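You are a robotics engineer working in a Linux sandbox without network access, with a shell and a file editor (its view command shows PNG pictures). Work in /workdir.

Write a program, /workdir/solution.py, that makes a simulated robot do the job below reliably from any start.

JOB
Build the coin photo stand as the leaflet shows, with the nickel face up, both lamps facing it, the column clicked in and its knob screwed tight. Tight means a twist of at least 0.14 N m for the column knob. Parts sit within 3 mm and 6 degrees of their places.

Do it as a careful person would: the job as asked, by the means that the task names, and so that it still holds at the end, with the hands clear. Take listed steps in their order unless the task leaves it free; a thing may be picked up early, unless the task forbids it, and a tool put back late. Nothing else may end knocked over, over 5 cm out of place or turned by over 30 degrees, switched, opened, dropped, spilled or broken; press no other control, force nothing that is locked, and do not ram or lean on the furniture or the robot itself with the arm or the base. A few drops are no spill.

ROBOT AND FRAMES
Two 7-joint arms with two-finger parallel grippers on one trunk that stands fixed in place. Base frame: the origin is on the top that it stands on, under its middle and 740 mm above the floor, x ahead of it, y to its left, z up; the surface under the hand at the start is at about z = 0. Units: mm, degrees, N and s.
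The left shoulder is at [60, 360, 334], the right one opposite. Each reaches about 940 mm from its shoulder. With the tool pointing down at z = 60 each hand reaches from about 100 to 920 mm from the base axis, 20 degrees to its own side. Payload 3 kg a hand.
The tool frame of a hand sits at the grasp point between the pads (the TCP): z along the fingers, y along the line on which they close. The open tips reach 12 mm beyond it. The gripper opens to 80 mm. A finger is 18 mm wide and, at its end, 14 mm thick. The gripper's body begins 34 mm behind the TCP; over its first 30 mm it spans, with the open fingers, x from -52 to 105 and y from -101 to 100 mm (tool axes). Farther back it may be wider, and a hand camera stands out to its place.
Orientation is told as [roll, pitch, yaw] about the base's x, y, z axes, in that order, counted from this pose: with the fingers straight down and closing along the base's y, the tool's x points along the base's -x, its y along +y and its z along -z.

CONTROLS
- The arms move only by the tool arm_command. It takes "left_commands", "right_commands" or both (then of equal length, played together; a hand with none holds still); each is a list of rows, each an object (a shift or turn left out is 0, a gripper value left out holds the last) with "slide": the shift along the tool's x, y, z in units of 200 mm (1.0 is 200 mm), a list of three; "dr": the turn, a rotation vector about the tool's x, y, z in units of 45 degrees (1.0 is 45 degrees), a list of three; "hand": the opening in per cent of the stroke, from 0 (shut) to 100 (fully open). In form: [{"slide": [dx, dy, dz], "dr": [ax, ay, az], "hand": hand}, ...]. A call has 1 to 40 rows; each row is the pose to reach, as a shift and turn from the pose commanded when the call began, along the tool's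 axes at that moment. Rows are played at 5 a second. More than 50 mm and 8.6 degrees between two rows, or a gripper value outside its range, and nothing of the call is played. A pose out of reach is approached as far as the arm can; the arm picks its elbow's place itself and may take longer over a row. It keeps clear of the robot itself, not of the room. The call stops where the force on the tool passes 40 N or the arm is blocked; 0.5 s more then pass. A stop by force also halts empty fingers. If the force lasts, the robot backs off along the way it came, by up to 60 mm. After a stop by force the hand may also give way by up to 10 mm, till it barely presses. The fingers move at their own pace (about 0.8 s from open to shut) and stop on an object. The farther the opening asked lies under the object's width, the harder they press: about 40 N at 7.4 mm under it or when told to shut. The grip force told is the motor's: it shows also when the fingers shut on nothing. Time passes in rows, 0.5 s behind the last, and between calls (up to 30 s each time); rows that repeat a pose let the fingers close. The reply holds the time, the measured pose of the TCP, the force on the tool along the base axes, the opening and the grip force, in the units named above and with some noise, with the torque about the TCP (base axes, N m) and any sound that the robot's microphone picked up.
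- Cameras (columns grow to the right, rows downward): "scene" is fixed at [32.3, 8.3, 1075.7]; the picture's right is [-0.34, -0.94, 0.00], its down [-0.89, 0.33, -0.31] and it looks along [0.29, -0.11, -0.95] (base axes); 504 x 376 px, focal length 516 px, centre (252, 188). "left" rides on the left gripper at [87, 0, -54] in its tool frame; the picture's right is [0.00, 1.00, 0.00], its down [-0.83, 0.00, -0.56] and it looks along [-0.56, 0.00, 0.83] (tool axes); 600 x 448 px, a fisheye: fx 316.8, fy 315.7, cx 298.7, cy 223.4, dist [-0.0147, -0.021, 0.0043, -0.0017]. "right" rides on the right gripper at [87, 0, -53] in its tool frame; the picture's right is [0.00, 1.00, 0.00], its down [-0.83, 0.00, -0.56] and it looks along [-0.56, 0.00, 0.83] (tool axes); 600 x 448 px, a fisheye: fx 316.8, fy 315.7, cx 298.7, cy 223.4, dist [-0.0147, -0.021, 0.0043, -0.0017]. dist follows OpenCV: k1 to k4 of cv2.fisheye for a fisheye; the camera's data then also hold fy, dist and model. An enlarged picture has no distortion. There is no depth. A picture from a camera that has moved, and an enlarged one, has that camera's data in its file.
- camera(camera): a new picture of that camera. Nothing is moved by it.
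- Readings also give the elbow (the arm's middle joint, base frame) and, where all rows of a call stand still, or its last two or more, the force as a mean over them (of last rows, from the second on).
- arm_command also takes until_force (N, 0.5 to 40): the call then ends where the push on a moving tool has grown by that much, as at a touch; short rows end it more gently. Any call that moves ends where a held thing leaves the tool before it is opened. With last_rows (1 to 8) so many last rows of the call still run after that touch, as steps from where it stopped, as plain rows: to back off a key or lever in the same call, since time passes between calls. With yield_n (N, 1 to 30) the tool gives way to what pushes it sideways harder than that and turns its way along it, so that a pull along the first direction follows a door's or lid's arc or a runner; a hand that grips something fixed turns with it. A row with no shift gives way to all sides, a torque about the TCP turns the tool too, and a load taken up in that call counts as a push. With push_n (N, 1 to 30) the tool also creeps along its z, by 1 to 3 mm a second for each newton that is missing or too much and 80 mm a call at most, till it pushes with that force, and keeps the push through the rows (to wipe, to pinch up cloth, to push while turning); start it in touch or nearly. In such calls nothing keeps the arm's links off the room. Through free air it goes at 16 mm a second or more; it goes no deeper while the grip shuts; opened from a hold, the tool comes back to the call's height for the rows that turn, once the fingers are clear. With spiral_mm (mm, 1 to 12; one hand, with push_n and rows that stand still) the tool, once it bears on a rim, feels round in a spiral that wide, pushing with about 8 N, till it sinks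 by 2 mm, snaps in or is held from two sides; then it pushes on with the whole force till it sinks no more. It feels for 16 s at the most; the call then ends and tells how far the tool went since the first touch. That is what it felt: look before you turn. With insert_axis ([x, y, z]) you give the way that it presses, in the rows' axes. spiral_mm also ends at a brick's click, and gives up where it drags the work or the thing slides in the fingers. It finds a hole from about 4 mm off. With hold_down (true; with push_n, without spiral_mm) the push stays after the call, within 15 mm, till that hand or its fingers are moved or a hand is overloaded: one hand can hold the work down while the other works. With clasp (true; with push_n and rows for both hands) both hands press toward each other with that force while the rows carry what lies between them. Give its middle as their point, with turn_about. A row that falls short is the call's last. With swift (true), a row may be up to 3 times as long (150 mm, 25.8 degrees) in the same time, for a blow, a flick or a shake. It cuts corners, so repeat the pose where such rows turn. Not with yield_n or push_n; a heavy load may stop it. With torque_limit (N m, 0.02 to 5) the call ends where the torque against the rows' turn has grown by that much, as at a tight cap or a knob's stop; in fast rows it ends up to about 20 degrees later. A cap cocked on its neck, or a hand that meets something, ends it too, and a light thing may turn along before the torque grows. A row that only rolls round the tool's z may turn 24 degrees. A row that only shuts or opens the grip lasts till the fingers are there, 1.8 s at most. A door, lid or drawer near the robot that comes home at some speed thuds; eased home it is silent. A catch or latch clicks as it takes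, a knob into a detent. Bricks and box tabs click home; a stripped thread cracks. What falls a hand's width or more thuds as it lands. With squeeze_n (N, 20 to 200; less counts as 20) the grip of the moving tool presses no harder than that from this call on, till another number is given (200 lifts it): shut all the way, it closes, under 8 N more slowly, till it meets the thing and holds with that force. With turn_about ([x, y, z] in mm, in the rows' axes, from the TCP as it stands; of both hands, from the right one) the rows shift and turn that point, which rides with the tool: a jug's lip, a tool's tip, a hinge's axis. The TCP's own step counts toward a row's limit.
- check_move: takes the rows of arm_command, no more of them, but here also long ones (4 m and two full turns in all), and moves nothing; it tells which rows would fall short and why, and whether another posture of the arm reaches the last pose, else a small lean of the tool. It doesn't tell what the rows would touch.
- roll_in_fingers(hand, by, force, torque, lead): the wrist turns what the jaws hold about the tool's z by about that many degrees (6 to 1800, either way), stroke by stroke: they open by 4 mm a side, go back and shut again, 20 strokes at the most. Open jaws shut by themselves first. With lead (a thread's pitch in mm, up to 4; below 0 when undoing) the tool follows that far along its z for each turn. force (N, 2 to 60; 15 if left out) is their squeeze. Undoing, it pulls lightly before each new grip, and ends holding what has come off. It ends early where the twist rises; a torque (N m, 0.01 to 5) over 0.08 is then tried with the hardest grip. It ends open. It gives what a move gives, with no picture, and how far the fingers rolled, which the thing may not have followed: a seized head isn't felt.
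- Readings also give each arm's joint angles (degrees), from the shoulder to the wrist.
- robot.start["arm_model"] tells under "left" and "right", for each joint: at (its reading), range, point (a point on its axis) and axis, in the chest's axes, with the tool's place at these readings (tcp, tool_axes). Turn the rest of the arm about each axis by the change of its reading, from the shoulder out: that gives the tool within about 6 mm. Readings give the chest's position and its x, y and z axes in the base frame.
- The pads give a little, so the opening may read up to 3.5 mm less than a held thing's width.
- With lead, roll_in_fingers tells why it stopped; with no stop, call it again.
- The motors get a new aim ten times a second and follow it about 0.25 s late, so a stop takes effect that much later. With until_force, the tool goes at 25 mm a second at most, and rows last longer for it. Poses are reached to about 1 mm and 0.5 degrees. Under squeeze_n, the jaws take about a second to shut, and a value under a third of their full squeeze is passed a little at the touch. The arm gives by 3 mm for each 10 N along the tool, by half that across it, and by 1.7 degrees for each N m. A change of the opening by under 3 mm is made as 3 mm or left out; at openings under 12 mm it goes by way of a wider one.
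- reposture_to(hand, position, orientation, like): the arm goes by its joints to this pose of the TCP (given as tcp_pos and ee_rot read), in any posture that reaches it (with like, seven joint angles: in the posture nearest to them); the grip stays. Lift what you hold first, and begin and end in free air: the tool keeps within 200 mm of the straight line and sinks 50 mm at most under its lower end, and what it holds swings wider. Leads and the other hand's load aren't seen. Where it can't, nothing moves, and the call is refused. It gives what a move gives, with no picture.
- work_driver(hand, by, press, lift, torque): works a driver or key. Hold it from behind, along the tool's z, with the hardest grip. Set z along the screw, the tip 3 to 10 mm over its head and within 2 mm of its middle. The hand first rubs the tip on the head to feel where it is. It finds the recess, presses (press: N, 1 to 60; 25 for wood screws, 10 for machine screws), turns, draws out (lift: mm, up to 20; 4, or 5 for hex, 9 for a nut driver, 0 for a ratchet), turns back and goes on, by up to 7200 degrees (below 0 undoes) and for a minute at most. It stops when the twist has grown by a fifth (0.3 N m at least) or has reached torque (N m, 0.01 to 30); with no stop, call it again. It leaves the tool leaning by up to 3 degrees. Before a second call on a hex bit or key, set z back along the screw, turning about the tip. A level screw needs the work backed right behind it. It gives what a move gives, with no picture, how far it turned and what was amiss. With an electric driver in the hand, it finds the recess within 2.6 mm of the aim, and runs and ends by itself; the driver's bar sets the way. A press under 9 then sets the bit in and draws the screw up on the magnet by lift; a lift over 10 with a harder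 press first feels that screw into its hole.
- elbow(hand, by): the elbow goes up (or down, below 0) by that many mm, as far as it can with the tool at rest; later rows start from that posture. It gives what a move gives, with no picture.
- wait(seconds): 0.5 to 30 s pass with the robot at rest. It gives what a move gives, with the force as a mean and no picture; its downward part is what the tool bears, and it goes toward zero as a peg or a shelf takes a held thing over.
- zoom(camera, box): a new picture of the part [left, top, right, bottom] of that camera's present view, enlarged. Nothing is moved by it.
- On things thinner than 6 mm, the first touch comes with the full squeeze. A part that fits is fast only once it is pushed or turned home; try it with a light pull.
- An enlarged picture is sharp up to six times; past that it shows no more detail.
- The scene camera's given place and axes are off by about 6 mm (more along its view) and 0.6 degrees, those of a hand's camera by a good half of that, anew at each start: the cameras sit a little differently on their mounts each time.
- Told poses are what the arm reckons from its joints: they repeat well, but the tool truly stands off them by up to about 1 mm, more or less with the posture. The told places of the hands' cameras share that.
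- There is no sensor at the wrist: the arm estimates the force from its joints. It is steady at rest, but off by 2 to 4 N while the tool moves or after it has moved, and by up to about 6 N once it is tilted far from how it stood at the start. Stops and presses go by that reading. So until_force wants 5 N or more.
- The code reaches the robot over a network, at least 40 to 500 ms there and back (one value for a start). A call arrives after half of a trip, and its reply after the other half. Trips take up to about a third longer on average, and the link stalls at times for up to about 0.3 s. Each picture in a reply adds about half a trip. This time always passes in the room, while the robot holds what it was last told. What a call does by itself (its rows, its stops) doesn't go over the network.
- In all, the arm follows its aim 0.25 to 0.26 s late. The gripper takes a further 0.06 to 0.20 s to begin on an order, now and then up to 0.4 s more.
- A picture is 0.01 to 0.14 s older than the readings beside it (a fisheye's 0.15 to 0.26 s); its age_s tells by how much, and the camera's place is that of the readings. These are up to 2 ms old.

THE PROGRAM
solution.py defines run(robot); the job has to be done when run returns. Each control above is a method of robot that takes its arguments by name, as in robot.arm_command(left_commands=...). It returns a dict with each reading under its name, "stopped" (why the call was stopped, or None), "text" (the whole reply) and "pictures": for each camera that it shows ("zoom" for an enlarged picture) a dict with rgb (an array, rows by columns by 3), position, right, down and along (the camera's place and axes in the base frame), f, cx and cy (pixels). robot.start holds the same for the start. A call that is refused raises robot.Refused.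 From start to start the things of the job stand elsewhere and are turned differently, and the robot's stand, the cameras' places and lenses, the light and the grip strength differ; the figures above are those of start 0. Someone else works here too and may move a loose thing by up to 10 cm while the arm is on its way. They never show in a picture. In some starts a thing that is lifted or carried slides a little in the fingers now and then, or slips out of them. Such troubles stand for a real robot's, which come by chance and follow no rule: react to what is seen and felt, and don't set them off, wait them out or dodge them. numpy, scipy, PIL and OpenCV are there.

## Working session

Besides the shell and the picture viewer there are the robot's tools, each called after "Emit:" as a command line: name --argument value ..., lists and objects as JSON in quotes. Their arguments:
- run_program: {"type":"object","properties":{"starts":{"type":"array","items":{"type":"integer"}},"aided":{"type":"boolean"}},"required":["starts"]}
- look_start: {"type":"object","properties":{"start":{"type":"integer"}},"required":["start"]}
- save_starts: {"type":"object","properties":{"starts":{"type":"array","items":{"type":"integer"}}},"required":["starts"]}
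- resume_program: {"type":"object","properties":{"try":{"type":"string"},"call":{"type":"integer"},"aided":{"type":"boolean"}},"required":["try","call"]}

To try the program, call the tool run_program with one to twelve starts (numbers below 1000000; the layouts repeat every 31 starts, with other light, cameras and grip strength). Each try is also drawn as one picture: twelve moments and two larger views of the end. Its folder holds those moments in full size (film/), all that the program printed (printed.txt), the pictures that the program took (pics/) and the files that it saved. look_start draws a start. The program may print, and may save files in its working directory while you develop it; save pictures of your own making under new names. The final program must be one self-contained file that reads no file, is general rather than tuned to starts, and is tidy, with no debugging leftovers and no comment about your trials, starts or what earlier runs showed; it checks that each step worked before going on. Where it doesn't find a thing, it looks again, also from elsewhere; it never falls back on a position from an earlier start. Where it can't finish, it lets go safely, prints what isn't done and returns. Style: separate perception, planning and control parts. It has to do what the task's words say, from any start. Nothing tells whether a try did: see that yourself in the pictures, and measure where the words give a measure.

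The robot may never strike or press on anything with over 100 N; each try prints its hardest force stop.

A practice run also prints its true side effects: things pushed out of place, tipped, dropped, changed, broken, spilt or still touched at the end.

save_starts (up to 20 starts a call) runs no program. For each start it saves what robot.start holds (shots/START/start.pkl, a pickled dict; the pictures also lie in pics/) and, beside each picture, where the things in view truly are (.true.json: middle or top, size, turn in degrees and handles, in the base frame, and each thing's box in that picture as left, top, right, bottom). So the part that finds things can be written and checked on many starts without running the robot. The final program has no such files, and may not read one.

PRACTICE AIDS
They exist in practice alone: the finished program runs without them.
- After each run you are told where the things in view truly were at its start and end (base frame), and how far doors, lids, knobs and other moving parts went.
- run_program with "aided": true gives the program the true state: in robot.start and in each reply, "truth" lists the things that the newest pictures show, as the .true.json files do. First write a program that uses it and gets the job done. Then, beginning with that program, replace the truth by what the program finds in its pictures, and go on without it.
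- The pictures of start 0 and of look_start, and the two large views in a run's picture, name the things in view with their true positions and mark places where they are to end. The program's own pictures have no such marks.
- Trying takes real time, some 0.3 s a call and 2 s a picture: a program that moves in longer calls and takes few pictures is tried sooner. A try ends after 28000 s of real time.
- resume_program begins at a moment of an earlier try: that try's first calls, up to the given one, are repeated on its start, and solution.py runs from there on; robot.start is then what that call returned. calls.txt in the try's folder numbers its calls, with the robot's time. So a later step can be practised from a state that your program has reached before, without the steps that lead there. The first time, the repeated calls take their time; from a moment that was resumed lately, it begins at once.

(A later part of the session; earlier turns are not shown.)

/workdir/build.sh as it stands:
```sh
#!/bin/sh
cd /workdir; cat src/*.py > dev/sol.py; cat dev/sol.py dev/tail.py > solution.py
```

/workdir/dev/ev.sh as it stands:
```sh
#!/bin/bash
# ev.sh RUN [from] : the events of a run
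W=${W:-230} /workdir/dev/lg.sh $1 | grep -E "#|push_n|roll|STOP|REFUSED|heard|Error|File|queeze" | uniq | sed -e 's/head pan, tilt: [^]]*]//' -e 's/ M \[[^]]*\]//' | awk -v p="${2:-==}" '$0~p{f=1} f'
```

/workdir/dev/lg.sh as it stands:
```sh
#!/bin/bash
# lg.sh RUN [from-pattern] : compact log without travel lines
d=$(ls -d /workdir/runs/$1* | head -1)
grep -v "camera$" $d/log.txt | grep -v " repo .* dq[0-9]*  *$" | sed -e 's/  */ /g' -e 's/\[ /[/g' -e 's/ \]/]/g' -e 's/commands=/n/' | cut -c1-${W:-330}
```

```bash
cd /workdir && cat src/h_control.py src/e_track.py
```

```text
# ======================================================================================
# Control: one arm
# ======================================================================================

STROKE = 80.0
FAST, SLOW, CREEP = 30.0, 5.0, 2.0      # mm for each row of a move
GIVE = 0.35                             # mm by which an arm yields to each newton


class Setback(Exception):
    """A step did not go as planned."""


class NoWay(Setback):
    """An arm can't get to a place."""


class Misplaced(Setback):
    """A thing is not where it was."""

    def __init__(self, thing):
        super().__init__(f"the {thing.kind.name} is not where it was")
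        self.thing = thing


class Arm:
    """An arm with its gripper and its camera."""

    def __init__(self, robot, side, world):
        self.robot, self.side, self.world = robot, side, world
        self.mount_error = np.eye(4)
        self.held = self.hold = self.width = None       # the part in the fingers, its pose there, its width
        self.commanded = np.eye(4)
        self.slack = 0.0        # how far a push has left the robot's own aim under the commanded pose
        self.read(robot.start)

    @property
    def load(self):
        """The held part as a body in the tool frame, or None."""
        return self.held and Body(self.held.shape, self.hold)

    def read(self, reply):
        """Takes in a reply's readings and notices a part that has left the fingers."""
        def value(name):
            return np.array(reply[f"{self.side}_{name}"], float)

        rotation = Rotation.from_euler("xyz", value("ee_rot"), degrees=True).as_matrix()
        self.tool = pose(value("tcp_pos"), rotation) @ DOWN
        self.opening, self.force = float(value("gripper_width")), value("force")
        self.stopped, self.text = reply["stopped"], reply["text"]
        self.world.postures[self.side] = self.posture = value("joint angles")
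        sounds = " ".join(line for line in self.text.splitlines() if line.startswith("heard"))
        if "snap" in sounds or "pop" in sounds:
            self.world.clicked = sounds.rfind("snap") > sounds.rfind("pop")
        if apart(self.commanded, self.tool) > 2:
            self.commanded = self.tool
        if self.held:
            part, self.held.pose = self.held, self.tool @ self.hold
            if self.opening < self.width - 6:
                self.held = None
                raise Misplaced(part)

    def command(self, rows, **options):
        self.read(self.robot.arm_command(**{f"{self.side}_commands": rows}, **options))

    def rest(self, seconds):
        self.read(self.robot.wait(seconds=seconds))

    def rows_for(self, tools):
        steps = [pose_to_twist(inverse(raised(self.commanded, -self.slack)) @ tool) for tool in tools]
        return [{"slide": list(step[:3] / 200), "dr": list(step[3:] / 45)} for step in steps]

    def follow(self, tools, **options):
        """Moves the tool through poses that lie close together; returns whether nothing stopped it."""
        rows = self.rows_for(tools)
        self.commanded, self.slack = tools[-1], 0
        self.command(rows, **options)
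        return not self.stopped

    def move(self, goal, pace=FAST, **options):
        """Moves the tool along a straight line; returns whether nothing stopped it."""
        start = self.commanded
        twist = pose_to_twist(inverse(start) @ goal)
        count = int(max(length(twist[:3]) / pace, length(twist[3:]) / min(pace, 6))) + 1
        line = [start @ twist_to_pose(twist * (index + 1) / count) for index in range(count)]
        if all(self.follow(line[first:first + 40], **options) for first in range(0, count, 40)):
            return True
        done = (inverse(start) @ self.tool)[:3, 3] @ twist[:3] / (twist[:3] @ twist[:3] + 1e-9)
        self.commanded = start @ twist_to_pose(twist * np.clip(done, 0, 1))
        self.rest(0.5)
        return False

    def go(self, goal, pace=FAST):
        """A straight move that is to meet nothing."""
        for _ in range(3):
            if not self.move(goal, pace):
                raise Setback("the hand met something")
            if apart(self.tool, goal) < 3:
                return
        raise NoWay("the arm falls short")

    def travel(self, tool, like):
        """Goes round the obstacles to a tool pose, in the posture that is nearest to a given one."""
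        goal, refused = posture_near(self.side, tool, like), []
        obstacles = self.world.obstacles(self.side, self.held, parked=False)
        for _ in range(0 if goal is None else 8):
            route = Router(self.side, self.posture, goal, self.opening, self.load, obstacles, refused).plan()
            if route is None:
                break
            try:
                for posture in waypoints(self.side, route):
                    self.take_posture(posture)
                return
            except self.robot.Refused:
                if not self.steer(posture, obstacles):
                    refused.append(posture)
                elif apart(self.tool, tool) < 4:
                    return
        raise NoWay("the arm finds no way there")

    def steer(self, posture, obstacles):
        """Leads only the tool along the way to a posture; returns whether it got there."""
        tools = tool_path(self.side, self.posture, posture)
        verdict = self.robot.check_move(**{f"{self.side}_commands": self.rows_for(tools[::-2][::-1])})
        if "fall short" in verdict["text"]:
            return False
        room = min(15, arm_room(self.side, self.posture, obstacles)[0] - 5)
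        for some in (tools[first:first + 4] for first in range(0, len(tools), 4)):
            if not self.follow(some):
                raise Setback("the arm met something")
            if apart(self.tool, some[-1]) > 4 or arm_room(self.side, self.posture, obstacles)[0] < room:
                return False
        return True

    def take_posture(self, posture):
        tool = forward(self.side, posture)[0][0]
        angles = Rotation.from_matrix((tool @ DOWN)[:3, :3]).as_euler("xyz", degrees=True)
        reply = self.robot.reposture_to(hand=self.side, position=list(tool[:3, 3]), orientation=list(angles),
                                        like=list(posture))
        self.commanded, self.slack = tool, 0
        self.read(reply)
        if self.stopped:
            self.rest(1)
            raise Setback("the arm met something")

    def park(self):
        if np.abs(self.posture - PARKED).max() > 8:
            self.travel(forward(self.side, PARKED)[0][0], PARKED)

    def rise(self, height):
        """Lifts the hand to a height, if it is lower and can get there."""
        if self.tool[2, 3] < height - 5:
            with suppress(NoWay):
                self.travel(raised(self.tool, height - self.tool[2, 3]), self.posture)

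    def open(self, opening):
        self.held = None
        self.command([{"hand": 100 * min(opening / STROKE, 1)}])

    def take(self, part, width, place):
        """Shuts the fingers on a part, which that brings to a given pose."""
        self.command([{"hand": 0}] * 4, squeeze_n=part.kind.squeeze)
        if not -4.5 < self.opening - width < 2.5:
            raise Setback(f"the fingers did not close on the {part.kind.name}")
        self.held, self.hold, self.width, part.pose = part, inverse(self.tool) @ place, self.opening, place

    def press(self, force, rows, **options):
        """Pushes straight down."""
        self.command([{}] * min(rows, 40), push_n=force, insert_axis=list(-self.tool[2, :3]), **options)
        self.commanded, self.slack = self.tool, GIVE * max(0, self.force[2])

    def screw(self, torque, lead):
        """Turns what the fingers hold, for a while or till it is tight."""
        self.held, self.slack = None, 0
        self.read(self.robot.roll_in_fingers(hand=self.side, by=1800, force=20, torque=torque, lead=lead))
        self.commanded = self.tool

    def look(self, *details):
        """A wide view, and an enlarged one of each detail, which is a point and a radius."""
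        self.rest(0.5)
        hand = [Body(fingers(self.opening), self.tool), Body(PALM, self.tool)]
        wide = View(self.robot.camera(camera=self.side)["pictures"][self.side], self.mount_error, hand)
        views = [wide]
        for point, radius in details:
            middle = wide.project(point)
            half = max(30, radius * wide.focal[0] / length(point - wide.pose[:3, 3]))
            corners = np.clip([middle - half, middle + half], 0, wide.size)
            if np.all(corners[1] - corners[0] > 30):
                reply = self.robot.zoom(camera=self.side, box=[int(value) for value in corners.flat])
                views.append(View(reply["pictures"]["zoom"], self.mount_error, hand))
        return views


# ======================================================================================
# Perception: measuring things from near
# ======================================================================================


def same_poses(thing):
    """The poses that all describe a thing as it lies."""
    ends = [thing.pose]
    if thing.kind.reversible:
        ends.append(thing.pose @ about(thing.shape.centre, turn(Y, 180)))
    return [end @ twin for end in ends for twin in thing.kind.twins]


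def settled(thing):
    """The nearest pose in which a thing rests flat on the table or on a board."""
    kind = thing.kind
    place, rest = min(itertools.product(same_poses(thing), kind.rests + kind.rare_rests),
                      key=lambda pair: angle_between(pair[0][2, :3], pair[1][2, :3]))
    rotation = align(place[:3, :3] @ rest[2, :3], Z) @ pose(rotation=place[:3, :3])
    flat = min((resting(kind, rotation, thing.centre, floor) for floor in (0, BOARD_TOP)),
               key=lambda flat: abs(transform(flat, kind.shape.centre)[2] - thing.centre[2]))
    return flat @ inverse(place) @ thing.pose


def is_flat(thing, lean=9):
    flat = thing.at(settled(thing))
    return angle_between(flat.pose[2, :3], thing.pose[2, :3]) < lean and abs(flat.centre[2] - thing.centre[2]) < 5


def unroll(thing):
    """Turns a round thing about its axis till its x lies level."""
    if thing.kind.round and abs(thing.pose[2, 2]) < 0.999:
        thing.pose = thing.pose @ turn(Z, np.degrees(np.arctan2(-thing.pose[2, 0], thing.pose[2, 1] + 1e-9)))


def sunk(thing, blockers):
    """How deep a thing's model reaches into the table or into the body of another thing."""
    corners = transform(thing.pose, thing.shape.vertices)
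    gaps = [body.shape.solids[0].distance(transform(inverse(body.pose), corners)) for body in blockers]
    return -np.min([corners[:, 2], *gaps])


def unlikely(thing, blockers):
    """How much it counts against a pose that the thing sinks into others or leans on nothing."""
    skin = transform(thing.pose, thing.shape.skin[0])
    afloat = 0 if is_flat(thing) else min([12] + [body.distance(skin).min() for body in blockers])
    return 0.04 * max(1, sunk(thing, blockers)) + 0.015 * max(0, afloat - 3)


def leaning_fits(thing, views, blockers):
    """Fits of a thing that start from leaning it in all directions, each with its support."""
    flat = thing.at(settled(thing))
    for lean, heading in itertools.product((13, 27), range(0, 360, 60)):
        trial = thing.at(about(flat.centre, turn(turn(Z, heading)[:3, 0], lean)) @ flat.pose)
        trial.pose = pose(thing.centre - trial.centre) @ trial.pose
        yield fit_pose(trial, views, (4, 2.5, 1.5, 1, 0.6), trial.pose, (6, 6, 6, 8, 8, 8), blockers) - 0.03, trial


def measure(thing, views, blockers):
    """Refines a loose thing's pose; returns the share of its edges that the views support."""
    free = thing.at(thing.pose)
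    tried = [(fit_pose(free, views, (1.8, 1, 0.6), thing.pose, (3, 3, 2, 4, 4, 8), blockers), free)]
    for flat in map(settled, filter(is_flat, (thing, free))):
        level = thing.at(flat)
        support = fit_pose(level, views, (3, 1.8, 1, 0.6), flat, (20, 20, 0.2, 0.05, 0.05, 20), blockers)
        tried.append((support + 0.05, level))
    if ranked(tried)[0][0] < 0.65:
        tried += leaning_fits(thing, views[:4], blockers)
    support, best = max(tried, key=lambda entry: entry[0] - unlikely(entry[1], blockers))
    thing.pose = best.pose
    return support


def panel_evidence(lamp, views, blockers):
    """Above zero if a lamp's bright panel is where its model has it, below if it is on the other side."""
    face = np.array([(x, 8.6, z) for x in spread(-12, 12, 6) for z in spread(30, 64, 6)])
    evidence = 0.0
    for side, place in ((1, lamp.pose), (-1, lamp.pose @ turn(Z, 180))):
        points = transform(place, face)
        for view in views:
            seen = view.visible(points, blockers)
            facing = unit(view.pose[:3, 3] - points.mean(0)) @ place[:3, 1]
            if view.distortion is not None and facing > 0.15 and seen.any():
                colours = view.sample(view.colours, view.project(points[seen])).mean(0)
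                evidence += side * facing * seen.mean() * (1 - 2 * colours[[BLACK, FELT, PLUM]].sum())
    return evidence


def mark_evidence(part, views, blockers):
    """Above zero if a round part's marked face is where its model has it, below if it is the other one."""
    radius, marked = part.kind.mark
    points, tangents = Prism(radius, None, 0, 0).outline(1)
    offsets = np.array([[(x, y, 0)] for x in spread(-4, 4, 0.5) for y in spread(-4, 4, 0.5)])
    evidence = 0.0
    for view in views:
        facing = unit(view.pose[:3, 3] - part.centre) @ part.pose[:3, 2]
        face = shift(z=part.shape.high[2] * (facing > 0))
        circle = transform(part.pose @ face, points)
        if view.distortion is None and abs(facing) > 0.45 and view.visible(circle, blockers).mean() > 0.9:
            ways = view.project(circle + 0.1 * tangents @ part.pose[:3, :3].T) - view.project(circle)
            pixels = view.project(circle + offsets @ part.pose[:3, :3].T)
            shown = view.sample(view.edge_map(8), pixels, headings_of(ways)).mean(1).max()
            evidence += marked * facing * (shown - 0.58)
    return evidence


def orient(part, views, blockers):
    """Turns a part's model round if its faces show that it lies the other way."""
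    if part.kind is LAMP and panel_evidence(part, views, blockers) < 0:
        part.pose = part.pose @ turn(Z, 180)
    if part.kind.mark and mark_evidence(part, views, blockers) < 0:
        note("turned over", part.kind.name)
        part.pose = part.pose @ about(part.shape.centre, ON_HEAD)


def measure_held(part, tool, views, blockers):
    """Refines the pose of a part in the fingers, where it may have slid; returns its support."""
    axes, expected, tried = tool[:3, :3], part.pose, []
    for slid, tipped in ((0, 0), (4, 0), (9, 0), (15, 0), (2, 8), (2, -8), (3, 18), (3, -18)):
        trial = part.at(pose(-slid * way_out(tool)) @ about(tool[:3, 3], turn(axes[:, 1], tipped)) @ expected)
        support = fit_pose(trial, views, (2, 1.2, 0.7, 0.45), trial.pose, (2, 1, 2, 0.7, 3, 0.7), blockers, axes)
        edges = sum(len(view.edge_points(trial, blockers)[0]) for view in views)
        tried.append((np.sqrt(edges) * (support - 0.35 - 0.04 * bool(tried)), support, trial.pose))
    _, support, part.pose = ranked(tried)[0]
    return support


def measure_base(base, views, blockers):
    """Refines the pose of the base, which stands flat on the table; returns its support."""
    level = pose(base.pose[:3, 3] * (1, 1, 0), (align(base.pose[:3, 2], Z) @ base.pose)[:3, :3])
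    tried = []
    for widths in ((3, 1.8, 1, 0.5), (12, 8, 5, 3, 1.8, 1, 0.5)):
        trial = base.at(base.pose)
        support = fit_pose(trial, views, widths, level, (widths[0], widths[0], 0.3, 0.08, 0.08, 3), blockers)
        tried.append((support - 0.08 * bool(tried), trial.pose))
    support, base.pose = ranked(tried)[0]
    return support


def find_at_seat(kind, goal, views, blockers):
    """The part that the views show in a seat or on the way down to it, or None."""
    tried = []
    for height in np.linspace(0, kind.entry, 3 + kind.entry // 20):
        trial = Thing(kind, shift(z=height) @ goal)
        support = fit_pose(trial, views, (3, 1.8, 1, 0.5), trial.pose, (0.4, 0.4, 4, 1, 1, 2), blockers)
        tried.append((support - 0.04 * bool(tried), trial))
    support, part = ranked(tried)[0]
    note("seated", support, pose_to_twist(inverse(goal) @ part.pose))
    orient(part, views, blockers)
    return part if support > 0.5 and part.pose[2, 3] > goal[2, 3] - 4 else None


def is_home(part, goal):
    """Whether a part is at its goal, all the way down and turned the right way."""
    off = pose_to_twist(inverse(goal) @ part.pose)
    return length(off[:2]) < 3 and off[2] < 3 and length(off[3:]) < 6


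def support_in_place(thing, views, blockers):
    """The share of a thing's edges that the views support at the place where it is taken to be."""
    return fit_pose(thing.at(thing.pose), views, (3, 1.8, 1), thing.pose, (2, 2, 1, 1, 1, 2), blockers)


def has_left(thing, views, blockers):
    """Whether the views that show a thing's place well agree that it isn't there."""
    views = [view for view in views if length(view.pose[:3, 3] - thing.centre) < 420
             and len(view.edge_points(thing, blockers)[0]) > 0.6 * len(thing.edges(view.pose[:3, 3])[0])]
    return bool(views) and all(support_in_place(thing, [view], blockers) < 0.3 for view in views)
```

Emit:
run_program --starts '[6,8,11]'

```text
start 6: the program ran to its end; ended at 319 s after 180 calls; force stops 0; side effects: ps coin is still touched; picture: runs/025_start6/film.png
truly, at the start (base frame, mm): photo stand base middle [304.0, -153.0, 20.0], turned 160.0 degrees; coin stage middle [250.0, 12.0, 18.0], turned -44.0 degrees; nickel capsule middle [221.0, 149.0, 11.0], turned -37.0 degrees; diffuser tube middle [349.0, 87.0, 28.0], turned 140.0 degrees; plug-in lamp middle [277.0, 240.0, 36.0], turned -146.0 degrees; plug-in lamp middle [518.0, 132.0, 18.0], turned 151.0 degrees; height spacer middle [455.0, -278.0, 16.0], turned -46.0 degrees; camera arm middle [297.0, -354.0, 18.0], turned 60.0 degrees; macro camera middle [329.0, -500.0, 49.0], turned 20.0 degrees; square column middle [412.0, -375.0, 80.0], turned -93.0 degrees; column knob middle [211.0, -479.0, 17.0], turned 62.0 degrees; photo stand leaflet middle [627.0, -149.0, 133.0], turned -77.0 degrees; camera parts board middle [339.0, -437.0, 14.0], turned -93.0 degrees; stage parts board middle [335.0, 95.0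, 11.0], turned -90.0 degrees
truly, at the end (base frame, mm): photo stand base middle [304.0, -153.0, 20.0], turned 160.0 degrees; coin stage middle [250.0, 12.0, 18.0], turned -44.0 degrees; nickel capsule middle [361.0, 366.0, 633.0], turned -131.0 degrees; diffuser tube middle [349.0, 87.0, 28.0], turned 140.0 degrees; plug-in lamp middle [277.0, 240.0, 36.0], turned -146.0 degrees; plug-in lamp middle [518.0, 132.0, 18.0], turned 151.0 degrees; height spacer middle [455.0, -278.0, 16.0], turned -46.0 degrees; camera arm middle [297.0, -354.0, 18.0], turned 60.0 degrees; macro camera middle [329.0, -500.0, 49.0], turned 20.0 degrees; square column middle [412.0, -375.0, 80.0], turned -93.0 degrees; column knob middle [211.0, -479.0, 17.0], turned 62.0 degrees
The stand is built.

start 8: the program ran to its end; ended at 480 s after 298 calls; force stops 0; side effects: ps stage is still touched; picture: runs/025_start8/film.png
truly, at the start (base frame, mm): photo stand base middle [320.0, 67.0, 20.0], turned -175.0 degrees; coin stage middle [236.0, 221.0, 18.0], turned 59.0 degrees; nickel capsule middle [243.0, 315.0, 13.0], turned 45.0 degrees; diffuser tube middle [356.0, 277.0, 28.0], turned -169.0 degrees; plug-in lamp middle [261.0, 419.0, 36.0], turned 3.0 degrees; plug-in lamp middle [310.0, 192.0, 44.0], turned 154.0 degrees; height spacer middle [160.0, -81.0, 38.0], turned 180.0 degrees; camera arm middle [318.0, -130.0, 18.0], turned 177.0 degrees; macro camera middle [349.0, -308.0, 49.0], turned 60.0 degrees; square column middle [405.0, -155.0, 80.0], turned -90.0 degrees; column knob middle [242.0, -308.0, 18.0], turned -14.0 degrees; photo stand leaflet middle [628.0, 51.0, 133.0], turned -83.0 degrees; stage parts board middle [335.0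, 295.0, 11.0], turned -90.0 degrees; camera parts board middle [335.0, -220.0, 14.0], turned -90.0 degrees
truly, at the end (base frame, mm): photo stand base middle [320.0, 67.0, 20.0], turned -175.0 degrees; coin stage middle [370.0, 357.0, 629.0], turned -137.0 degrees; nickel capsule middle [462.0, -66.0, 5.0], turned -169.0 degrees; diffuser tube middle [356.0, 277.0, 28.0], turned -169.0 degrees; plug-in lamp middle [261.0, 419.0, 36.0], turned 3.0 degrees; plug-in lamp middle [310.0, 192.0, 44.0], turned 154.0 degrees; height spacer middle [160.0, -81.0, 38.0], turned 180.0 degrees; camera arm middle [318.0, -130.0, 18.0], turned 177.0 degrees; macro camera middle [349.0, -308.0, 49.0], turned 59.0 degrees; square column middle [405.0, -155.0, 80.0], turned -90.0 degrees; column knob middle [555.0, -270.0, 16.0], turned -121.0 degrees
solution.py:2240: UserWarning: Gimbal lock detected. Setting third angle to zero since it is not possible to uniquely determine all angles.
  giver.travel(plan.give.tool, plan.give.posture)
The stand is built.

start 11: the program ran to its end; ended at 598 s after 406 calls; force stops 0; side effects: none; picture: runs/025_start11/film.png
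truly, at the start (base frame, mm): photo stand base middle [324.0, -67.0, 20.0], turned -161.0 degrees; coin stage middle [306.0, 128.0, 18.0], turned -177.0 degrees; nickel capsule middle [294.0, 289.0, 13.0], turned -174.0 degrees; diffuser tube middle [385.0, 140.0, 28.0], turned -90.0 degrees; plug-in lamp middle [219.0, 332.0, 36.0], turned -104.0 degrees; plug-in lamp middle [392.0, 359.0, 18.0], turned 97.0 degrees; height spacer middle [400.0, -379.0, 46.0], turned -76.0 degrees; camera arm middle [271.0, -280.0, 18.0], turned -74.0 degrees; macro camera middle [332.0, -423.0, 49.0], turned 47.0 degrees; square column middle [403.0, -253.0, 80.0], turned -91.0 degrees; column knob middle [235.0, -418.0, 18.0], turned 80.0 degrees; photo stand leaflet middle [611.0, -95.0, 133.0], turned -89.0 degrees; camera parts board middle [331.0, -317.0, 14.0], turned -91.0 degrees; stage parts board middle [335.0, 195.0, 11.0], turned -90.0 degrees
truly, at the end (base frame, mm): photo stand base middle [324.0, -67.0, 20.0], turned -161.0 degrees; coin stage middle [610.0, 320.0, 10.0], turned -101.0 degrees; nickel capsule middle [550.0, 240.0, 5.0], turned -20.0 degrees; diffuser tube middle [385.0, 141.0, 28.0], turned -90.0 degrees; plug-in lamp middle [219.0, 332.0, 36.0], turned -104.0 degrees; plug-in lamp middle [392.0, 359.0, 18.0], turned 97.0 degrees; height spacer middle [400.0, -379.0, 46.0], turned -76.0 degrees; camera arm middle [271.0, -280.0, 18.0], turned -74.0 degrees; macro camera middle [332.0, -423.0, 49.0], turned 47.0 degrees; square column middle [403.0, -253.0, 80.0], turned -91.0 degrees; column knob middle [279.0, 201.0, 24.0], turned 0.0 degrees
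solution.py:2240: UserWarning: Gimbal lock detected. Setting third angle to zero since it is not possible to uniquely determine all angles.
  giver.travel(plan.give.tool, plan.give.posture)
The stand is built.
```

```bash
cd /workdir && ./build.sh && W=260 dev/ev.sh 025_start6 | head -80
```

```text
 # == SPOIL knob 0 [210.86 -478.23 15.49] [-0.5 -0.01 0.87]
 # inspect 0.64 [0.49 -0.5 1.21]
 # inspect 0.66 [0.49 -0.31 0.67]
 # seen [211.13 -478.64 16.36] [-0.44 0.02 0.9]
 # inspect 0.66 [1.27 -0.99 -0.52]
99 t177 arm_ r n5 il_force=10 [212.5 -480.7 20.3] [-12. -4. 123.] w 46.9 g 0.0 F [1.3 -0.8 0.8] STOP 
 # SETBACK the fingers met something
 # == SPOIL nickel capsule 1 [220.13 149.12 11.58] [-0.49 -0.04 0.87]
 # inspect 0.86 [0.84 0.81 0.62]
 # inspect 0.83 [0.1 -1.61 -1.23]
 # seen [220.97 149.48 12.43] [-0.51 0. 0.86]
 # inspect 0.83 [0.06 -0.38 -0.84]
143 t254 arm_ r n4 queeze_n=25 [217.2 149.1 18.4] [1. 31. -180.] w 28.7 g 21.9 F [-0.1 -0.6 1.1] 
 # held 0.79 [-0.87 0.05 1.22 0.14 1.08 0.]
161 t286 arm_ l n4 queeze_n=25 [431.8 16.7 253.3] [-37. 61. 56.] w 30.3 g 22.5 F [-2.2 1.3 -0.7] 
 # held 0.67 [-3.52 -0.1 -0.69 0.19 -11.72 -0.1]
 # SETBACK there is no place for the nickel capsule
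 # held 0.72 [1.02 -0.08 -0.65 0.07 0.48 -0.04]
 # SETBACK there is no place for the nickel capsule
 # real time 327.41 cpu 63.92
```

```bash
cd /workdir && W=220 dev/ev.sh 025_start8 | head -90
```

```text
 # == SPOIL nickel capsule 0 [242.98 314.83 12.96] [0. -0. 1.]
 # inspect 0.81 [-0.23 0.32 0.05]
 # seen [242.85 315.04 13.04] [0. -0. 1.]
 # inspect 0.84 [0.31 0.23 -0.1]
93 t150 arm_ r n4 queeze_n=25 [243.3 315. 20.3] [0. 0. 135.] w 29.0 g 23.4 F [-1. -1.4 -0.1] 
 # held 0.85 [-0.85 -0.07 0.55 0.1 0.82 -0.]
111 t177 arm_ l n4 queeze_n=25 [430.1 16.7 260.] [-89. -15. 0.] w 28.4 g 24.2 F [1.6 0.7 1.9] 
 # held 0.72 [-1.15 0.43 0.66 0.45 1.61 -0.01]
124 t197 repo l [467.9 -61.8 49.8] [0. -1. 0.] q [39,33,7,119,-11,28,54] w 10.6 g 0.1 F [0.8 0.5 0.5] dq2 STOP stopped (left hand): the held thing left the tool; the commanded pose is now the measured 
 # SETBACK the nickel capsule is not where it was
 # found nickel capsule 0.8 [461.38 -66.38 5.09] [0.02 0.02 1.]
 # == SPOIL knob 1 [241.79 -308.59 17.08] [-0. -0. 1.]
 # inspect 0.65 [-0.32 -0.19 0.01]
 # seen [241.75 -308.73 17.19] [0. -0. 1.]
 # inspect 0.72 [1.99 0.49 -0.22]
151 t239 arm_ l n4 queeze_n=40.0 [242.7 -308.7 20.8] [0. 0. -135.] w 33.3 g 30.1 F [0.7 1.3 1.1] 
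 # held 0.63 [1.2 1.15 0.2 0.15 -2.66 0.]
167 t267 arm_ r n4 queeze_n=40.0 [431.3 -14.3 333.6] [45. 60. -46.] w 34.3 g 30.1 F [3. -0.9 -0.8] 
 # held 0.54 [0.38 -0.37 -0.26 -0.22 7.35 0.28]
 # held 0.55 [0.95 0.28 -0.9 -0.33 -0.1 0.42]
 # miss [-0.53 -0.59 -0.]
186 t290 arm_ r n6 il_force=9 [556.5 -282.7 16.] [0. 38. -29.] w 33.0 g 29.8 F [1.8 -4.8 -0.8] STOP 
 # down [0.1 -0.08 -0.06 -0.03 0.01 0.13]
 # == MEND knob 0
 # inspect 0.64 [5.54 7.94 2.14]
 # SETBACK the knob is not where it was
 # found knob 0.52 [558.44 -272.22 12.66] [-0.37 0.22 0.9]
 # == SPOIL coin stage 1 [235.92 220.76 17.94] [0. 0. 1.]
 # inspect 0.78 [-0.02 0.13 0.09]
 # seen [235.85 220.79 18.08] [-0. -0. 1.]
 # inspect 0.8 [0.45 -0.11 0.05]
233 t362 arm_ r n4 queeze_n=40.0 [236. 220.6 20.8] [-0. 0. -165.] w 46.9 g 30.1 F [-0.1 -1.4 -0.2] 
 # held 0.83 [0.96 0.11 -0.68 -0.01 1.49 -0.01]
249 t385 arm_ l n4 queeze_n=40.0 [431.9 18.3 333.4] [-43. 60. 53.] w 46.5 g 29.5 F [2.1 0.3 -1.3] 
 # held 0.74 [2.51 -0.15 -1.85 -0.86 -0.05 0.86]
 # held 0.74 [-1.46 1.03 0.67 0.15 -0.58 -0.13]
 # miss [0.3 -0.57 -0.]
268 t407 arm_ l n6 il_force=9 [516.1 328.6 24.] [0. 46. 61.] w 46.5 g 29.6 F [2.8 -1.4 -0.9] STOP 
 # down [1.12 1.05 0.39 0.04 -0.06 -0.07]
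 # == MEND coin stage 0
 # inspect 0.78 [5.14 -2.18 -0.05]
 # seen [515.14 317.82 23.59] [0.52 0.86 -0.]
 # inspect 0.78 [0.05 -0.06 0.02]
 # plan [515.2 317.79 23.56] [0.52 0.86 -0.] left 30.01 22.8 30.0 [398.56 -445.16 24.]
 # inspect 0.45 [-0.17 -1.72 0.26]
293 t469 arm_ l n4 queeze_n=40.0 [520.1 325.1 33.7] [0. -30. -120.] w 46.5 g 30.2 F [0.6 -1.9 -0.7] 
 # SETBACK the arm finds no way there
 # real time 1130.64 cpu 688.64
```

```bash
cd /workdir && W=220 dev/ev.sh 025_start11 | head -120
```

```text
 # == SPOIL nickel capsule 0 [293.53 288.33 13.06] [0. -0. 1.]
 # inspect 0.87 [0.9 1.34 -0.05]
 # seen [294.13 289.42 13.25] [0. -0. 1.]
 # inspect 0.86 [-0.46 0.33 -0.3]
92 t150 arm_ r n4 queeze_n=25 [293.7 289.7 20.5] [-0. -0. 150.] w 28.8 g 24.7 F [-0.2 1.4 1.1] 
 # held 0.84 [-1.08 -0.9 0.39 0.1 0.92 -0.]
108 t173 arm_ l n4 queeze_n=25 [428.9 16.7 260.5] [-89. -15. -0.] w 28.5 g 25.5 F [0.1 -0.1 2.8] 
 # held 0.77 [-2.18 -0.12 -0.35 0.47 1.22 -0.01]
 # held 0.79 [0.2 -0.07 0.09 0.2 -1.11 -0.01]
 # miss [-0.43 0.34 -0.]
126 t195 arm_ l n6 il_force=9 [549.8 241.9 15.7] [0. -0. -90.] w 28.5 g 24.3 F [0. 0.5 1.1] STOP 
 # down [-0.45 0.17 -0.32 -0.04 0.08 -0.27]
 # == MEND nickel capsule 0
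 # inspect 0.88 [0.41 0.06 0.]
 # seen [550.41 240.06 5.] [0. -0. 1.]
 # == SPOIL knob 1 [234.36 -418.32 17.12] [-0. -0. 1.]
 # inspect 0.69 [-0.26 0. -0.08]
 # seen [234.33 -418.28 17.08] [-0. -0. 1.]
 # inspect 0.69 [1.98 1.31 -0.01]
159 t250 arm_ l n4 queeze_n=40.0 [242.5 -414.2 27.9] [0. -15. -150.] w 32.2 g 32.5 F [-1.5 -1.1 1.8] 
 # held 0.59 [2.7 0.85 -0.1 -0.13 -5.81 0.03]
176 t275 arm_ r n4 queeze_n=40.0 [427.6 -13.5 253.9] [-6. 68. -98.] w 33.8 g 31.6 F [-0.9 0.5 -1.8] 
 # held 0.53 [1.37 0.33 -2.05 -0.83 2.78 0.84]
 # held 0.5 [0.56 0.15 -0.1 -0.21 0.27 0.23]
 # miss [-0.06 0.1 -0.]
195 t298 arm_ r n6 il_force=9 [290.1 206.2 24.2] [0. 42. 91.] w 33.1 g 29.6 F [0.3 1.1 1.6] STOP 
 # down [-0.62 -2.14 0.4 -0.06 0.08 -0.06]
 # == MEND knob 0
 # inspect 0.63 [-9.53 2.3 1.29]
 # SETBACK the knob is not where it was
 # found knob 0.45 [281.12 203.62 17.34] [0.02 -0.3 0.95]
 # == SPOIL coin stage 1 [306.21 127.51 18.25] [-0. 0. 1.]
 # inspect 0.78 [-1.14 1.42 -0.15]
 # seen [305.59 128.48 18.4] [0. -0. 1.]
 # inspect 0.73 [0.4 -0.52 -0.41]
238 t364 arm_ r n4 queeze_n=40.0 [305.5 128.1 20.7] [0. -0. -15.] w 46.9 g 32.1 F [-0.1 2.2 2.9] 
 # held 0.84 [-0.24 -1.21 -0.27 -0.26 1.51 0.]
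253 t385 arm_ l n4 queeze_n=40.0 [433.2 17.9 332.6] [-42. 60. 53.] w 46.5 g 31.5 F [0.6 -0.7 0.9] 
 # held 0.7 [0.06 -0.12 -2.52 -0.23 -1.17 0.23]
 # held 0.74 [0.13 0.15 0.06 -0.39 0.49 0.37]
 # miss [0.33 -0.51 -0.]
272 t407 arm_ l n6 il_force=9 [611.2 329.3 23.2] [0. 46. 91.] w 46.5 g 31.8 F [-0.2 0.3 1.2] STOP 
 # down [0.9 0.5 0.31 -0.21 -0.16 -0.06]
 # == MEND coin stage 0
 # inspect 0.78 [0.35 -0.96 -0.05]
 # seen [610.35 319.04 23.59] [0.03 1. -0.]
 # inspect 0.79 [0.28 0.25 0.]
 # plan [610.5 319.17 23.55] [0.02 1. -0.] left 30.0 HANDOVER
 # inspect 0.45 [-0.37 -0.26 0.02]
294 t442 arm_ l n4 queeze_n=40.0 [610.2 319.3 26.3] [-0. 30. -91.] w 46.7 g 31.6 F [1.6 -1. 2.4] 
 # held 0.34 [-1.19 0.52 0.45 0.17 1.54 -0.28]
313 t473 arm_ r n4 queeze_n=40.0 [443.7 -19.5 260.] [-68. -40. -174.] w 46.7 g 32.3 F [0.5 0.6 -0.2] 
 # held 0.38 [0.92 -0.78 -0.52 0.29 -0.27 0.17]
 # held 0.38 [0.18 0.23 -0.46 0.29 0.23 0.17]
 # miss [-0.34 0.07 -0.]
337 t507 arm_ r n7 il_force=9 [553. -420.9 23.1] [1. 30. -45.] w 46.7 g 31.7 F [1.4 0.5 1.5] STOP 
 # down [-0.77 -0.19 0.08 0.08 0.14 0.22]
 # == MEND coin stage 1
 # inspect 0.48 [0.6 0.26 0.03]
 # turned over coin stage
 # seen [550.6 -419.74 10.03] [0. 0. -1.]
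 # inspect 0.84 [-0.06 0.16 0.06]
 # plan [550.56 -419.68 10.09] [0. 0. -1.] right 0.01 HANDOVER
 # inspect 0.84 [0.23 0.1 -0.11]
358 t533 arm_ r n4 queeze_n=40.0 [550.7 -419.4 12.6] [0. 0. 30.] w 47.8 g 31.8 F [-1.7 -0.5 1.8] 
 # held 0.85 [-1.18 -0.82 0.33 -0.1 -1.12 -0.]
376 t558 arm_ l n4 queeze_n=40.0 [427.8 20.4 258.7] [-91. -30. 1.] w 46.7 g 32.0 F [-0.6 -1.2 1.] 
 # held 0.76 [-1.98 0.33 -0.81 -0.36 1.54 0.]
 # held 0.8 [-0.08 -0.43 0.31 -0.35 -0.14 0.01]
 # miss [0.17 0.09 -0.]
395 t582 arm_ l n6 il_force=9 [612.2 322.4 20.1] [-0. -1. -135.] w 46.7 g 31.8 F [0.6 0. 1.5] STOP 
 # down [0.67 0.07 0.42 -0.04 -0.12 0.19]
 # == MEND coin stage 2
 # inspect 0.81 [-1.61 1.1 0.1]
 # seen [608.39 321.1 10.1] [-0. -0. 1.]
 # real time 676.99 cpu 88.9
```

```bash
cd /workdir && grep -n "" runs/025_start6/log.txt | sed -n '/SPOIL knob/,/SPOIL nickel/p' | cut -c1-260 | tail -32; ls runs/025_start11 runs/025_start11/pics | head -40; cat dev/vw.py
```

```text
64:   # == SPOIL knob 0 [ 210.86 -478.23   15.49] [-0.5  -0.01  0.87]
65:71 t123 repo l  [454.2 108.3 375.2] [-11. -21. -49.] q [52,-25,-22,142,10,46,-27] w 80.1 g 0.0 F [-2.1 -1.6 -0.9] M [-0.19 -0.42  0.  ] dq1  
66:72 t125 repo l  [432.6 354.6 487. ] [-28. -24.  -9.] q [28,-52,-31,143,7,63,-13] w 80.1 g 0.0 F [-1.1 -0.2 -0.9] M [-0.09 -0.18  0.05] dq1  
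67:73 t128 repo l  [367. 360. 642.] [ -0.   0. -45.] q [1,-35,0,105,0,110,-45] w 80.1 g 0.1 F [-0.8  0.   0.2] M [ 0.12 -0.07 -0.15] dq1  
68:74 t130 repo r  [ 289.5 -564.1  479.3] [ 4.  0. 83.] q [18,-57,-34,132,-28,103,-90] w 80.1 g 0.1 F [0.3 0.1 2. ] M [0.15 0.14 0.13] dq1  
69:75 t132 repo r  [ 285.  -520.4  230.8] [  0. -12. 150.] q [31,-75,-65,160,-54,93,-137] w 80.1 g 0.0 F [0.  0.  0.9] M [0.2  0.02 0.14] dq3  
70:77 camera
71:   # inspect 0.64 [ 0.49 -0.5   1.21]
72:79 t137 repo r  [ 344.9 -439.2  323.9] [-26. -11. 141.] q [21,-65,-49,161,-17,69,-140] w 80.1 g 0.1 F [-0.2 -1.   0.7] M [ 0.01 -0.02  0.09] dq0  
73:80 t138 repo r  [ 420.9 -414.8  395. ] [-46. -15. 122.] q [12,-55,-34,162,19,44,-141] w 80.1 g 0.2 F [-0.3 -0.2  0.3] M [-0.3  -0.39  0.06] dq1  
74:81 t140 repo r  [ 468.6 -456.1  402.9] [-54. -22.  94.] q [2,-45,-16,162,57,20,-145] w 80.1 g 0.0 F [-0.3  0.5 -0.1] M [-0.54 -0.01 -0.07] dq0  
75:82 t142 repo r  [ 418.8 -547.   237. ] [-36.  -9.  55.] q [-28,-17,16,159,104,-3,-168] w 80.1 g 0.1 F [ 0.8 -0.4 -0.6] M [-0.25  0.04  0.36] dq3  
76:83 t144 repo r  [ 245.5 -457.8  100.1] [-0. 12. 30.] q [-50,11,42,157,147,-28,-187] w 80.1 g 0.1 F [0.3 0.3 0.8] M [-0.08  0.08  0.13] dq1  
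77:85 camera
78:   # inspect 0.66 [ 0.49 -0.31  0.67]
79:   # seen [ 211.13 -478.64   16.36] [-0.44  0.02  0.9 ]
80:87 t158 arm_ r commands=1 [ 245.8 -458.2  100.3] [ 0. 12. 30.] w 46.9 g 0.2 F [-0.3 -0.7  0.4] M [-0.01  0.13  0.16]   
81:88 t160 repo r  [ 302.1 -603.3  122.7] [-18.  14.  40.] q [-56,9,37,158,99,-26,-164] w 46.9 g 0.1 F [ 0.4  1.  -0.7] M [-0.3   0.22  0.28] dq3  
82:89 t162 repo r  [ 379.9 -671.1  162.3] [-32.  14.  54.] q [-63,7,34,160,49,-25,-140] w 46.9 g 0.2 F [-0.1 -0.3 -1.2] M [-0.39 -0.03  0.16] dq4  
83:90 t164 repo r  [ 434.3 -656.6  183.8] [-37.  13.  71.] q [-78,6,40,162,4,-25,-118] w 46.9 g 0.0 F [-0.8 -0.7 -1.7] M [-0.31 -0.11  0.15] dq4  
84:91 t166 repo r  [ 427.7 -589.5  173.4] [-34.  10.  89.] q [-93,4,44,164,-45,-23,-94] w 46.9 g 0.1 F [ 1.6 -0.2 -1.4] M [-0.27 -0.02  0.27] dq10  
85:92 t168 repo r  [ 346.1 -518.5  140.1] [-25.   6. 107.] q [-99,1,41,166,-94,-22,-71] w 46.9 g 0.0 F [ 2.1 -0.9 -0.4] M [-0.04 -0.18  0.24] dq9  
86:93 t170 repo r  [ 206.8 -483.4  110.1] [-12.  -1. 122.] q [-101,-1,32,167,-143,-21,-46] w 46.9 g 0.1 F [ 0.6 -0.6 -0.1] M [-0.07  0.    0.16] dq3  
87:94 t172 repo r  [ 207.1 -483.8   49.8] [-12.  -1. 122.] q [-102,17,30,164,-146,-6,-49] w 46.9 g 0.1 F [ 1.6 -0.2  1. ] M [ 0.21 -0.05  0.3 ] dq2  
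88:96 camera
89:   # inspect 0.66 [ 1.27 -0.99 -0.52]
90:98 t175 arm_ r commands=2 [ 208.8 -482.9   43.7] [-12.  -4. 123.] w 46.9 g 0.0 F [-0.9 -0.6  1.1] M [ 0.12 -0.07  0.23]   
91:99 t177 arm_ r commands=5 il_force=10 [ 212.5 -480.7   20.3] [-12.  -4. 123.] w 46.9 g 0.0 F [ 1.3 -0.8  0.8] M [-0.06 -0.03  0.18]  STOP 
92:   # SETBACK the fingers met something
93:101 t180 arm_ r commands=9 [ 205.2 -485.1   59.7] [-12.  -4. 123.] w 46.9 g 0.1 F [-0.5  0.   0.3] M [ 0.05 -0.14  0.08]   
94:   # == SPOIL nickel capsule 1 [220.13 149.12  11.58] [-0.49 -0.04  0.87]
runs/025_start11:
calls.txt
film
film.png
log.txt
pics
pics.pkl
printed.txt
solution.py
world.pkl

runs/025_start11/pics:
000_left.json
000_left.png
000_right.json
000_right.png
000_scene.json
000_scene.png
009_left.json
009_left.png
015_left.json
015_left.png
019_left.json
019_left.png
022_left.json
022_left.png
032_right.json
032_right.png
038_right.json
038_right.png
042_right.json
042_right.png
045_right.json
045_right.png
050_right.json
050_right.png
051_zoom.json
051_zoom.png
055_right.json
055_right.png
from common import *
K={k.name:k for k in NAMES.values()}
def rundir(r): return glob.glob(f'/workdir/runs/{r}*')[0] if '_' not in r else f'/workdir/runs/{r}'
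def load(r): return pickle.load(open(rundir(r)+'/pics.pkl','rb'))
def toolof(d): return pose(d['tcp_pos'],Rotation.from_euler('xyz',d['ee_rot'],degrees=True).as_matrix())@DOWN
def view_of(e):
    n,h,name,q,d,things,E,truth=e; T=toolof(d)
    v=View({**q,'rgb':cv2.imdecode(q['rgb'],-1)},E,[Body(fingers(d['gripper_width']),T),Body(PALM,T)]); v.tool=T; v.n=n; v.hand=h
    return v,[Thing(K[k],p) for k,p,s in things]
if __name__=='__main__':
    P={e[0]:e for e in load(sys.argv[1])}; ims=[]; raw='raw' in sys.argv
    for n in [int(a) for a in sys.argv[2:] if a.isdigit()]:
        v,th=view_of(P[n]); im=v.rgb.copy() if raw else draw(v,th,th)
        if im.shape[0]!=600: im=np.pad(im,((0,600-im.shape[0]),(0,0),(0,0)))
        cv2.putText(im,str(n),(5,20),0,.7,(255,255,0),2); ims.append(im)
    sheet(ims,min(3,len(ims)),(600,600) if len(ims)<4 else (500,500),'m.png')
def world_at_end(r):
    th,wall,post=pickle.load(open(rundir(r)+'/world.pkl','rb')); w=World(); w.unexplored=[]; w.wall=wall; w.postures=post
    for k,p,s in th:
        t=Thing(K[k],p); t.seat=None if s is None else min(t.kind.seats,key=lambda x:np.abs(x-s).sum()); w.things.append(t)
    return w
```

```bash
cd /workdir && cat src/b_shapes.py; sed -n '/MEND nickel/,/SPOIL knob/p' runs/025_start11/log.txt | cut -c1-200
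```

```text
# ======================================================================================
# The things of the job
# ======================================================================================

WOOD, FELT, BLACK, GREY, WHITE, RED, PLUM, BLUE = range(8)
DOWN = turn(Y, 180)


class Grip(NamedTuple):
    """A way to hold a part: from above, at a point of it, closing across a width."""
    point: tuple
    width: float
    heading: float = 0.0
    tilts: tuple = (0, 15, -15, 30, -30)
    cost: float = 0.0


@dataclass(eq=False)
class Kind:
    """A kind of thing: its shape, how it can rest and, for a part, how it is fitted."""
    name: str
    shape: Shape
    symmetry: int = 1           # in how many headings it is the same
    rests: tuple = (np.eye(4),)
    rare_rests: tuple = ()      # those that it takes only after a fall
    reversible: bool = False    # whether it is the same upside down
    grips: tuple = ()
    mark: tuple = ()            # the radius of a circle that one face shows, and which: 1 upper, -1 lower
    seats: tuple = ()           # its places in the frame of the stand's base
    entry: int = 0              # the way from the first touch down to the seat
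    thread: float = 0.0         # the part of that way which it has to be screwed
    drop: float = 0.0           # how far over a seat that bears no push it is let go
    push: float = 20.0          # the most force that it is pushed home with
    squeeze: float = 40.0
    bulk: Shape | None = None   # what to keep clear of, where that is more than the shape

    @property
    def round(self):
        return self.symmetry > 4

    @cached_property
    def paint(self):
        """Points on the faces that don't mirror, with how well each colour suits them."""
        suits = np.zeros((len(self.shape.solids), BLUE + 1))
        for row, solid in zip(suits, self.shape.solids):
            row[list(solid.colours)] = 0.6
            row[list(solid.colours[:1])] = 1
        points, owners = self.shape.skin
        painted = suits[owners].any(1)
        for index, solid in enumerate(self.shape.solids):
            painted &= (owners >= index) | (solid.distance(points) > 0.5)
        return (points[painted], suits[owners[painted]]) if painted.any() else None

    @cached_property
    def twins(self):
        """The turns about its axis after which it is the same."""
        return [turn(Z, 360 * step / self.symmetry) for step in range(self.symmetry)]


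class Thing(Body):
    """A thing of the job at its place."""

    def __init__(self, kind, place):
        super().__init__(kind.shape, place)
        self.kind, self.seat = kind, None
        self.views = []         # those that show it at this place

    @property
    def bulk(self):
        return Body(self.kind.bulk or self.shape, self.pose)

    def at(self, place):
        return Thing(self.kind, place)


ROUND = 24
UPRIGHT, ON_SIDE, ON_HEAD = np.eye(4), turn(X, 90), turn(X, 180)
STEEP = (0, *(side * tilt for tilt in (15, 30, 45, 60, 75, 90) for side in (1, -1)))

BASE = Kind("base", Shape(
    [Prism(100, 85, 0, 24, bevel=0.8, colours=(GREY, BLACK)),
     Prism(22, 22, 24, 40, 0, 55, 0.8, (GREY, BLACK))],
    [Prism(10.3, 10.3, 6, 40, 0, 55, 1.2), Prism(24.5, None, 18, 24, 0, -22, 1.0),
     Prism(4.3, 10.3, 10, 24, 66, -22, 1.0), Prism(4.3, 10.3, 10, 24, -66, -22, 1.0)], step=4))

STAGE = Kind(
    "coin stage",
    Shape([Prism(24, None, 0, 20, bevel=1.0, colours=(BLACK, GREY)),
           Prism(15.4, None, 16, 16.1, colours=(PLUM,))],
          [Prism(15.5, None, 16, 20, bevel=1.2)]),
    ROUND, (UPRIGHT,), (ON_SIDE, ON_HEAD), grips=(Grip((0, 0, 20), 48, tilts=STEEP),),
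    mark=(15.5, 1), seats=(shift(0, -22, 18),), entry=6)

CAPSULE = Kind(
    "nickel capsule",
    Shape([Prism(15, None, 0, 10, bevel=0.3, colours=(WHITE, WOOD))],
          [Prism(10.5, None, 9.6, 10)], step=2),
    ROUND, (UPRIGHT,), (ON_SIDE, ON_HEAD), grips=(Grip((0, 0, 16.6), 30, tilts=STEEP),),
    mark=(10.5, 1), seats=(shift(0, -22, 34),), entry=4, squeeze=25)

TUBE = Kind(
    "diffuser tube",
    Shape([Prism(28, None, 0, 40, colours=(WHITE, WOOD, GREY))], [Prism(24.8, None, 0, 40, bevel=1)]),
    ROUND, (UPRIGHT,), (ON_SIDE,), True, (Grip((0, 0, 30), 56, tilts=STEEP),),
    seats=(shift(0, -22, 24),), entry=14, squeeze=20)

LAMP = Kind(
    "lamp",
    Shape([Prism(18, 8, 14, 72, bevel=1.0, colours=(BLACK,)), Prism(10, 4, 0, 14),
           Prism(15.5, 0.2, 26, 68, 0, 8.2, colours=(WHITE, WOOD))]),
    1, (UPRIGHT, ON_SIDE, turn(X, -90), turn(Y, 90), turn(Y, -90)), (ON_HEAD,),
    grips=tuple(Grip((0, 0, 57), width, heading, STEEP)
                for width, heading in ((16, 0), (16, 180), (36, 90), (36, 270))),
    seats=(shift(66, -22, 10) @ turn(Z, 90), shift(-66, -22, 10) @ turn(Z, -90)), entry=14, push=30,
    squeeze=60)

COLUMN = Kind(
    "column", Shape([Prism(10, 10, 0, 130, bevel=0.6), Prism(2.9, None, 130, 143)]),
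    4, (UPRIGHT,), (ON_SIDE,), grips=(Grip((0, 0, 116), 20, tilts=STEEP),),
    seats=(shift(0, 55, 6),), entry=34, push=30, squeeze=70)

SPACER = Kind(
    "spacer",
    Shape([Prism(16, 16, 0, 75, colours=(BLUE, BLACK))], [Prism(10.5, 10.5, 0, 75, bevel=1.2)]),
    4, (UPRIGHT, ON_SIDE), (), True, (Grip((0, 0, 77), 32), Grip((0, 0, 61), 32, tilts=STEEP)),
    seats=(shift(0, 55, 40),), entry=96)

ARM = Kind(
    "camera arm",
    Shape([Prism(22, 60, 0, 20, colours=(RED, PLUM))],
          [Prism(10.5, 10.5, 0, 20, 0, 40, 1.0), Prism(16.8, None, 0, 20, 0, -37, 1.0)]),
    1, (UPRIGHT,), (turn(Y, 90),), True,
    tuple(Grip((0, y, 15), 44, heading, cost=cost)
          for y, cost in ((22, 0), (38, 1), (4, 1)) for heading in (90, 270)),
    seats=(shift(0, 15, 115),), entry=21)

KNOB = Kind(
    "knob",
    Shape([Prism(16.9, None, 0, 15.5, colours=(BLACK,)), Prism(16, None, 15.5, 18, colours=(BLACK,))],
          step=2),
    ROUND, (UPRIGHT,), (ON_SIDE, ON_HEAD), grips=(Grip((0, 0, 15), 34, tilts=STEEP),),
    mark=(3.3, -1), seats=(shift(0, 55, 135),), entry=14, thread=7)

CAMERA = Kind(
    "macro camera",
    Shape([Prism(16, None, 0, 45, bevel=0.6, colours=(BLACK,)),
           Prism(20, None, 45, 53, colours=(BLACK,)), Prism(20.1, None, 53, 67),
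           Prism(20, None, 67, 78, colours=(BLACK,)), Prism(17, None, 78, 81, colours=(BLACK, GREY))]),
    ROUND, (UPRIGHT, turn(X, 85)), (ON_HEAD,), grips=(Grip((0, 0, 64), 40, tilts=STEEP),),
    seats=(shift(0, -22, 89),), entry=46, drop=0.8)

STEPS = (STAGE, CAPSULE, TUBE, LAMP, LAMP, COLUMN, SPACER, ARM, KNOB, CAMERA)
FASTENED = (COLUMN, KNOB)       # these have to be clicked in or screwed down

BOARD_TOP = 8.0
COLUMN_HOLDER = shift(-65, 70, BOARD_TOP)


def board(name, a, b, holders, holes=()):
    """A parts board: felt with a wooden rim, and holders on it."""
    return Kind(name, Shape([Prism(a - 4, b - 4, 0, BOARD_TOP, colours=(FELT,)), *holders], holes, 5),
                bulk=Shape([Prism(a, b, 0, BOARD_TOP), *holders]))


STAGE_BOARD = board("stage parts board", 105, 110,
                    [Prism(16.5, 10.5, BOARD_TOP, 22.5, -50, y, colours=(WOOD,)) for y in (5, 70)])
CAMERA_BOARD = board("camera parts board", 110, 120, [Prism(17, 17, BOARD_TOP, 28, -65, 70, colours=(WOOD,))],
                     [Prism(10.8, 10.8, BOARD_TOP, 28, -65, 70)])
LEAFLET = Kind("leaflet", Shape([Prism(210, 0.5, 0, 297, colours=(WHITE, GREY))], step=8),
               rests=(turn(X, -27),), bulk=Shape([Prism(214, 88, 0, 301, 0, 84)]))
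SURROUNDINGS = Kind("surroundings", Shape([Prism(100, None, 0, 20)], step=20))
NEAREST_WALL = -585.0

ROBOT_FEET = Body(Shape([Prism(50, 45, 0, 1100), *(prism for y in (360, -360) for prism in (
    Prism(80, 98, 0, 150, -20, y), Prism(96, None, 0, 150, 60, y), Prism(80, None, 0, 400, 60, y)))]), np.eye(4))
PAD = np.array([(x, 0, z) for x in spread(-9, 9, 1) for z in spread(-8, 12, 1)])
PALM = Shape([Prism(20, 12.6, -60, -34, 0, y) for y in spread(-101, 101, 25)])
WRIST = Shape([Prism(30, 101, -100, -60), Prism(18, 18, -84, -43, 94), Prism(30, 18, -130, -64, 56),
               Prism(14, 20, -88, -45, -38), Prism(46, None, -160, -100), Prism(30, 92, -145, -100)])


def fingers(opening):
    return Shape([prism for side in (1, -1) for prism in (
        Prism(9, 7, -8, 12, 0, side * (opening / 2 + 7)),
        Prism(11, 14.5, -34, -8, 0, side * (opening / 2 + 14.5)))])
   # == MEND nickel capsule 0
131 t201 repo l  [552.7 235.7  96.1] [  0. -12. -60.] q [-6,18,19,141,12,15,-59] w 42.6 g 0.0 F [1.3 0.3 1.1] M [0.06 0.16 0.07] dq1  
133 camera
   # inspect 0.88 [0.41 0.06 0.  ]
   # seen [550.41 240.06   5.  ] [ 0. -0.  1.]
   # == SPOIL knob 1 [ 234.36 -418.32   17.12] [-0. -0.  1.]
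```

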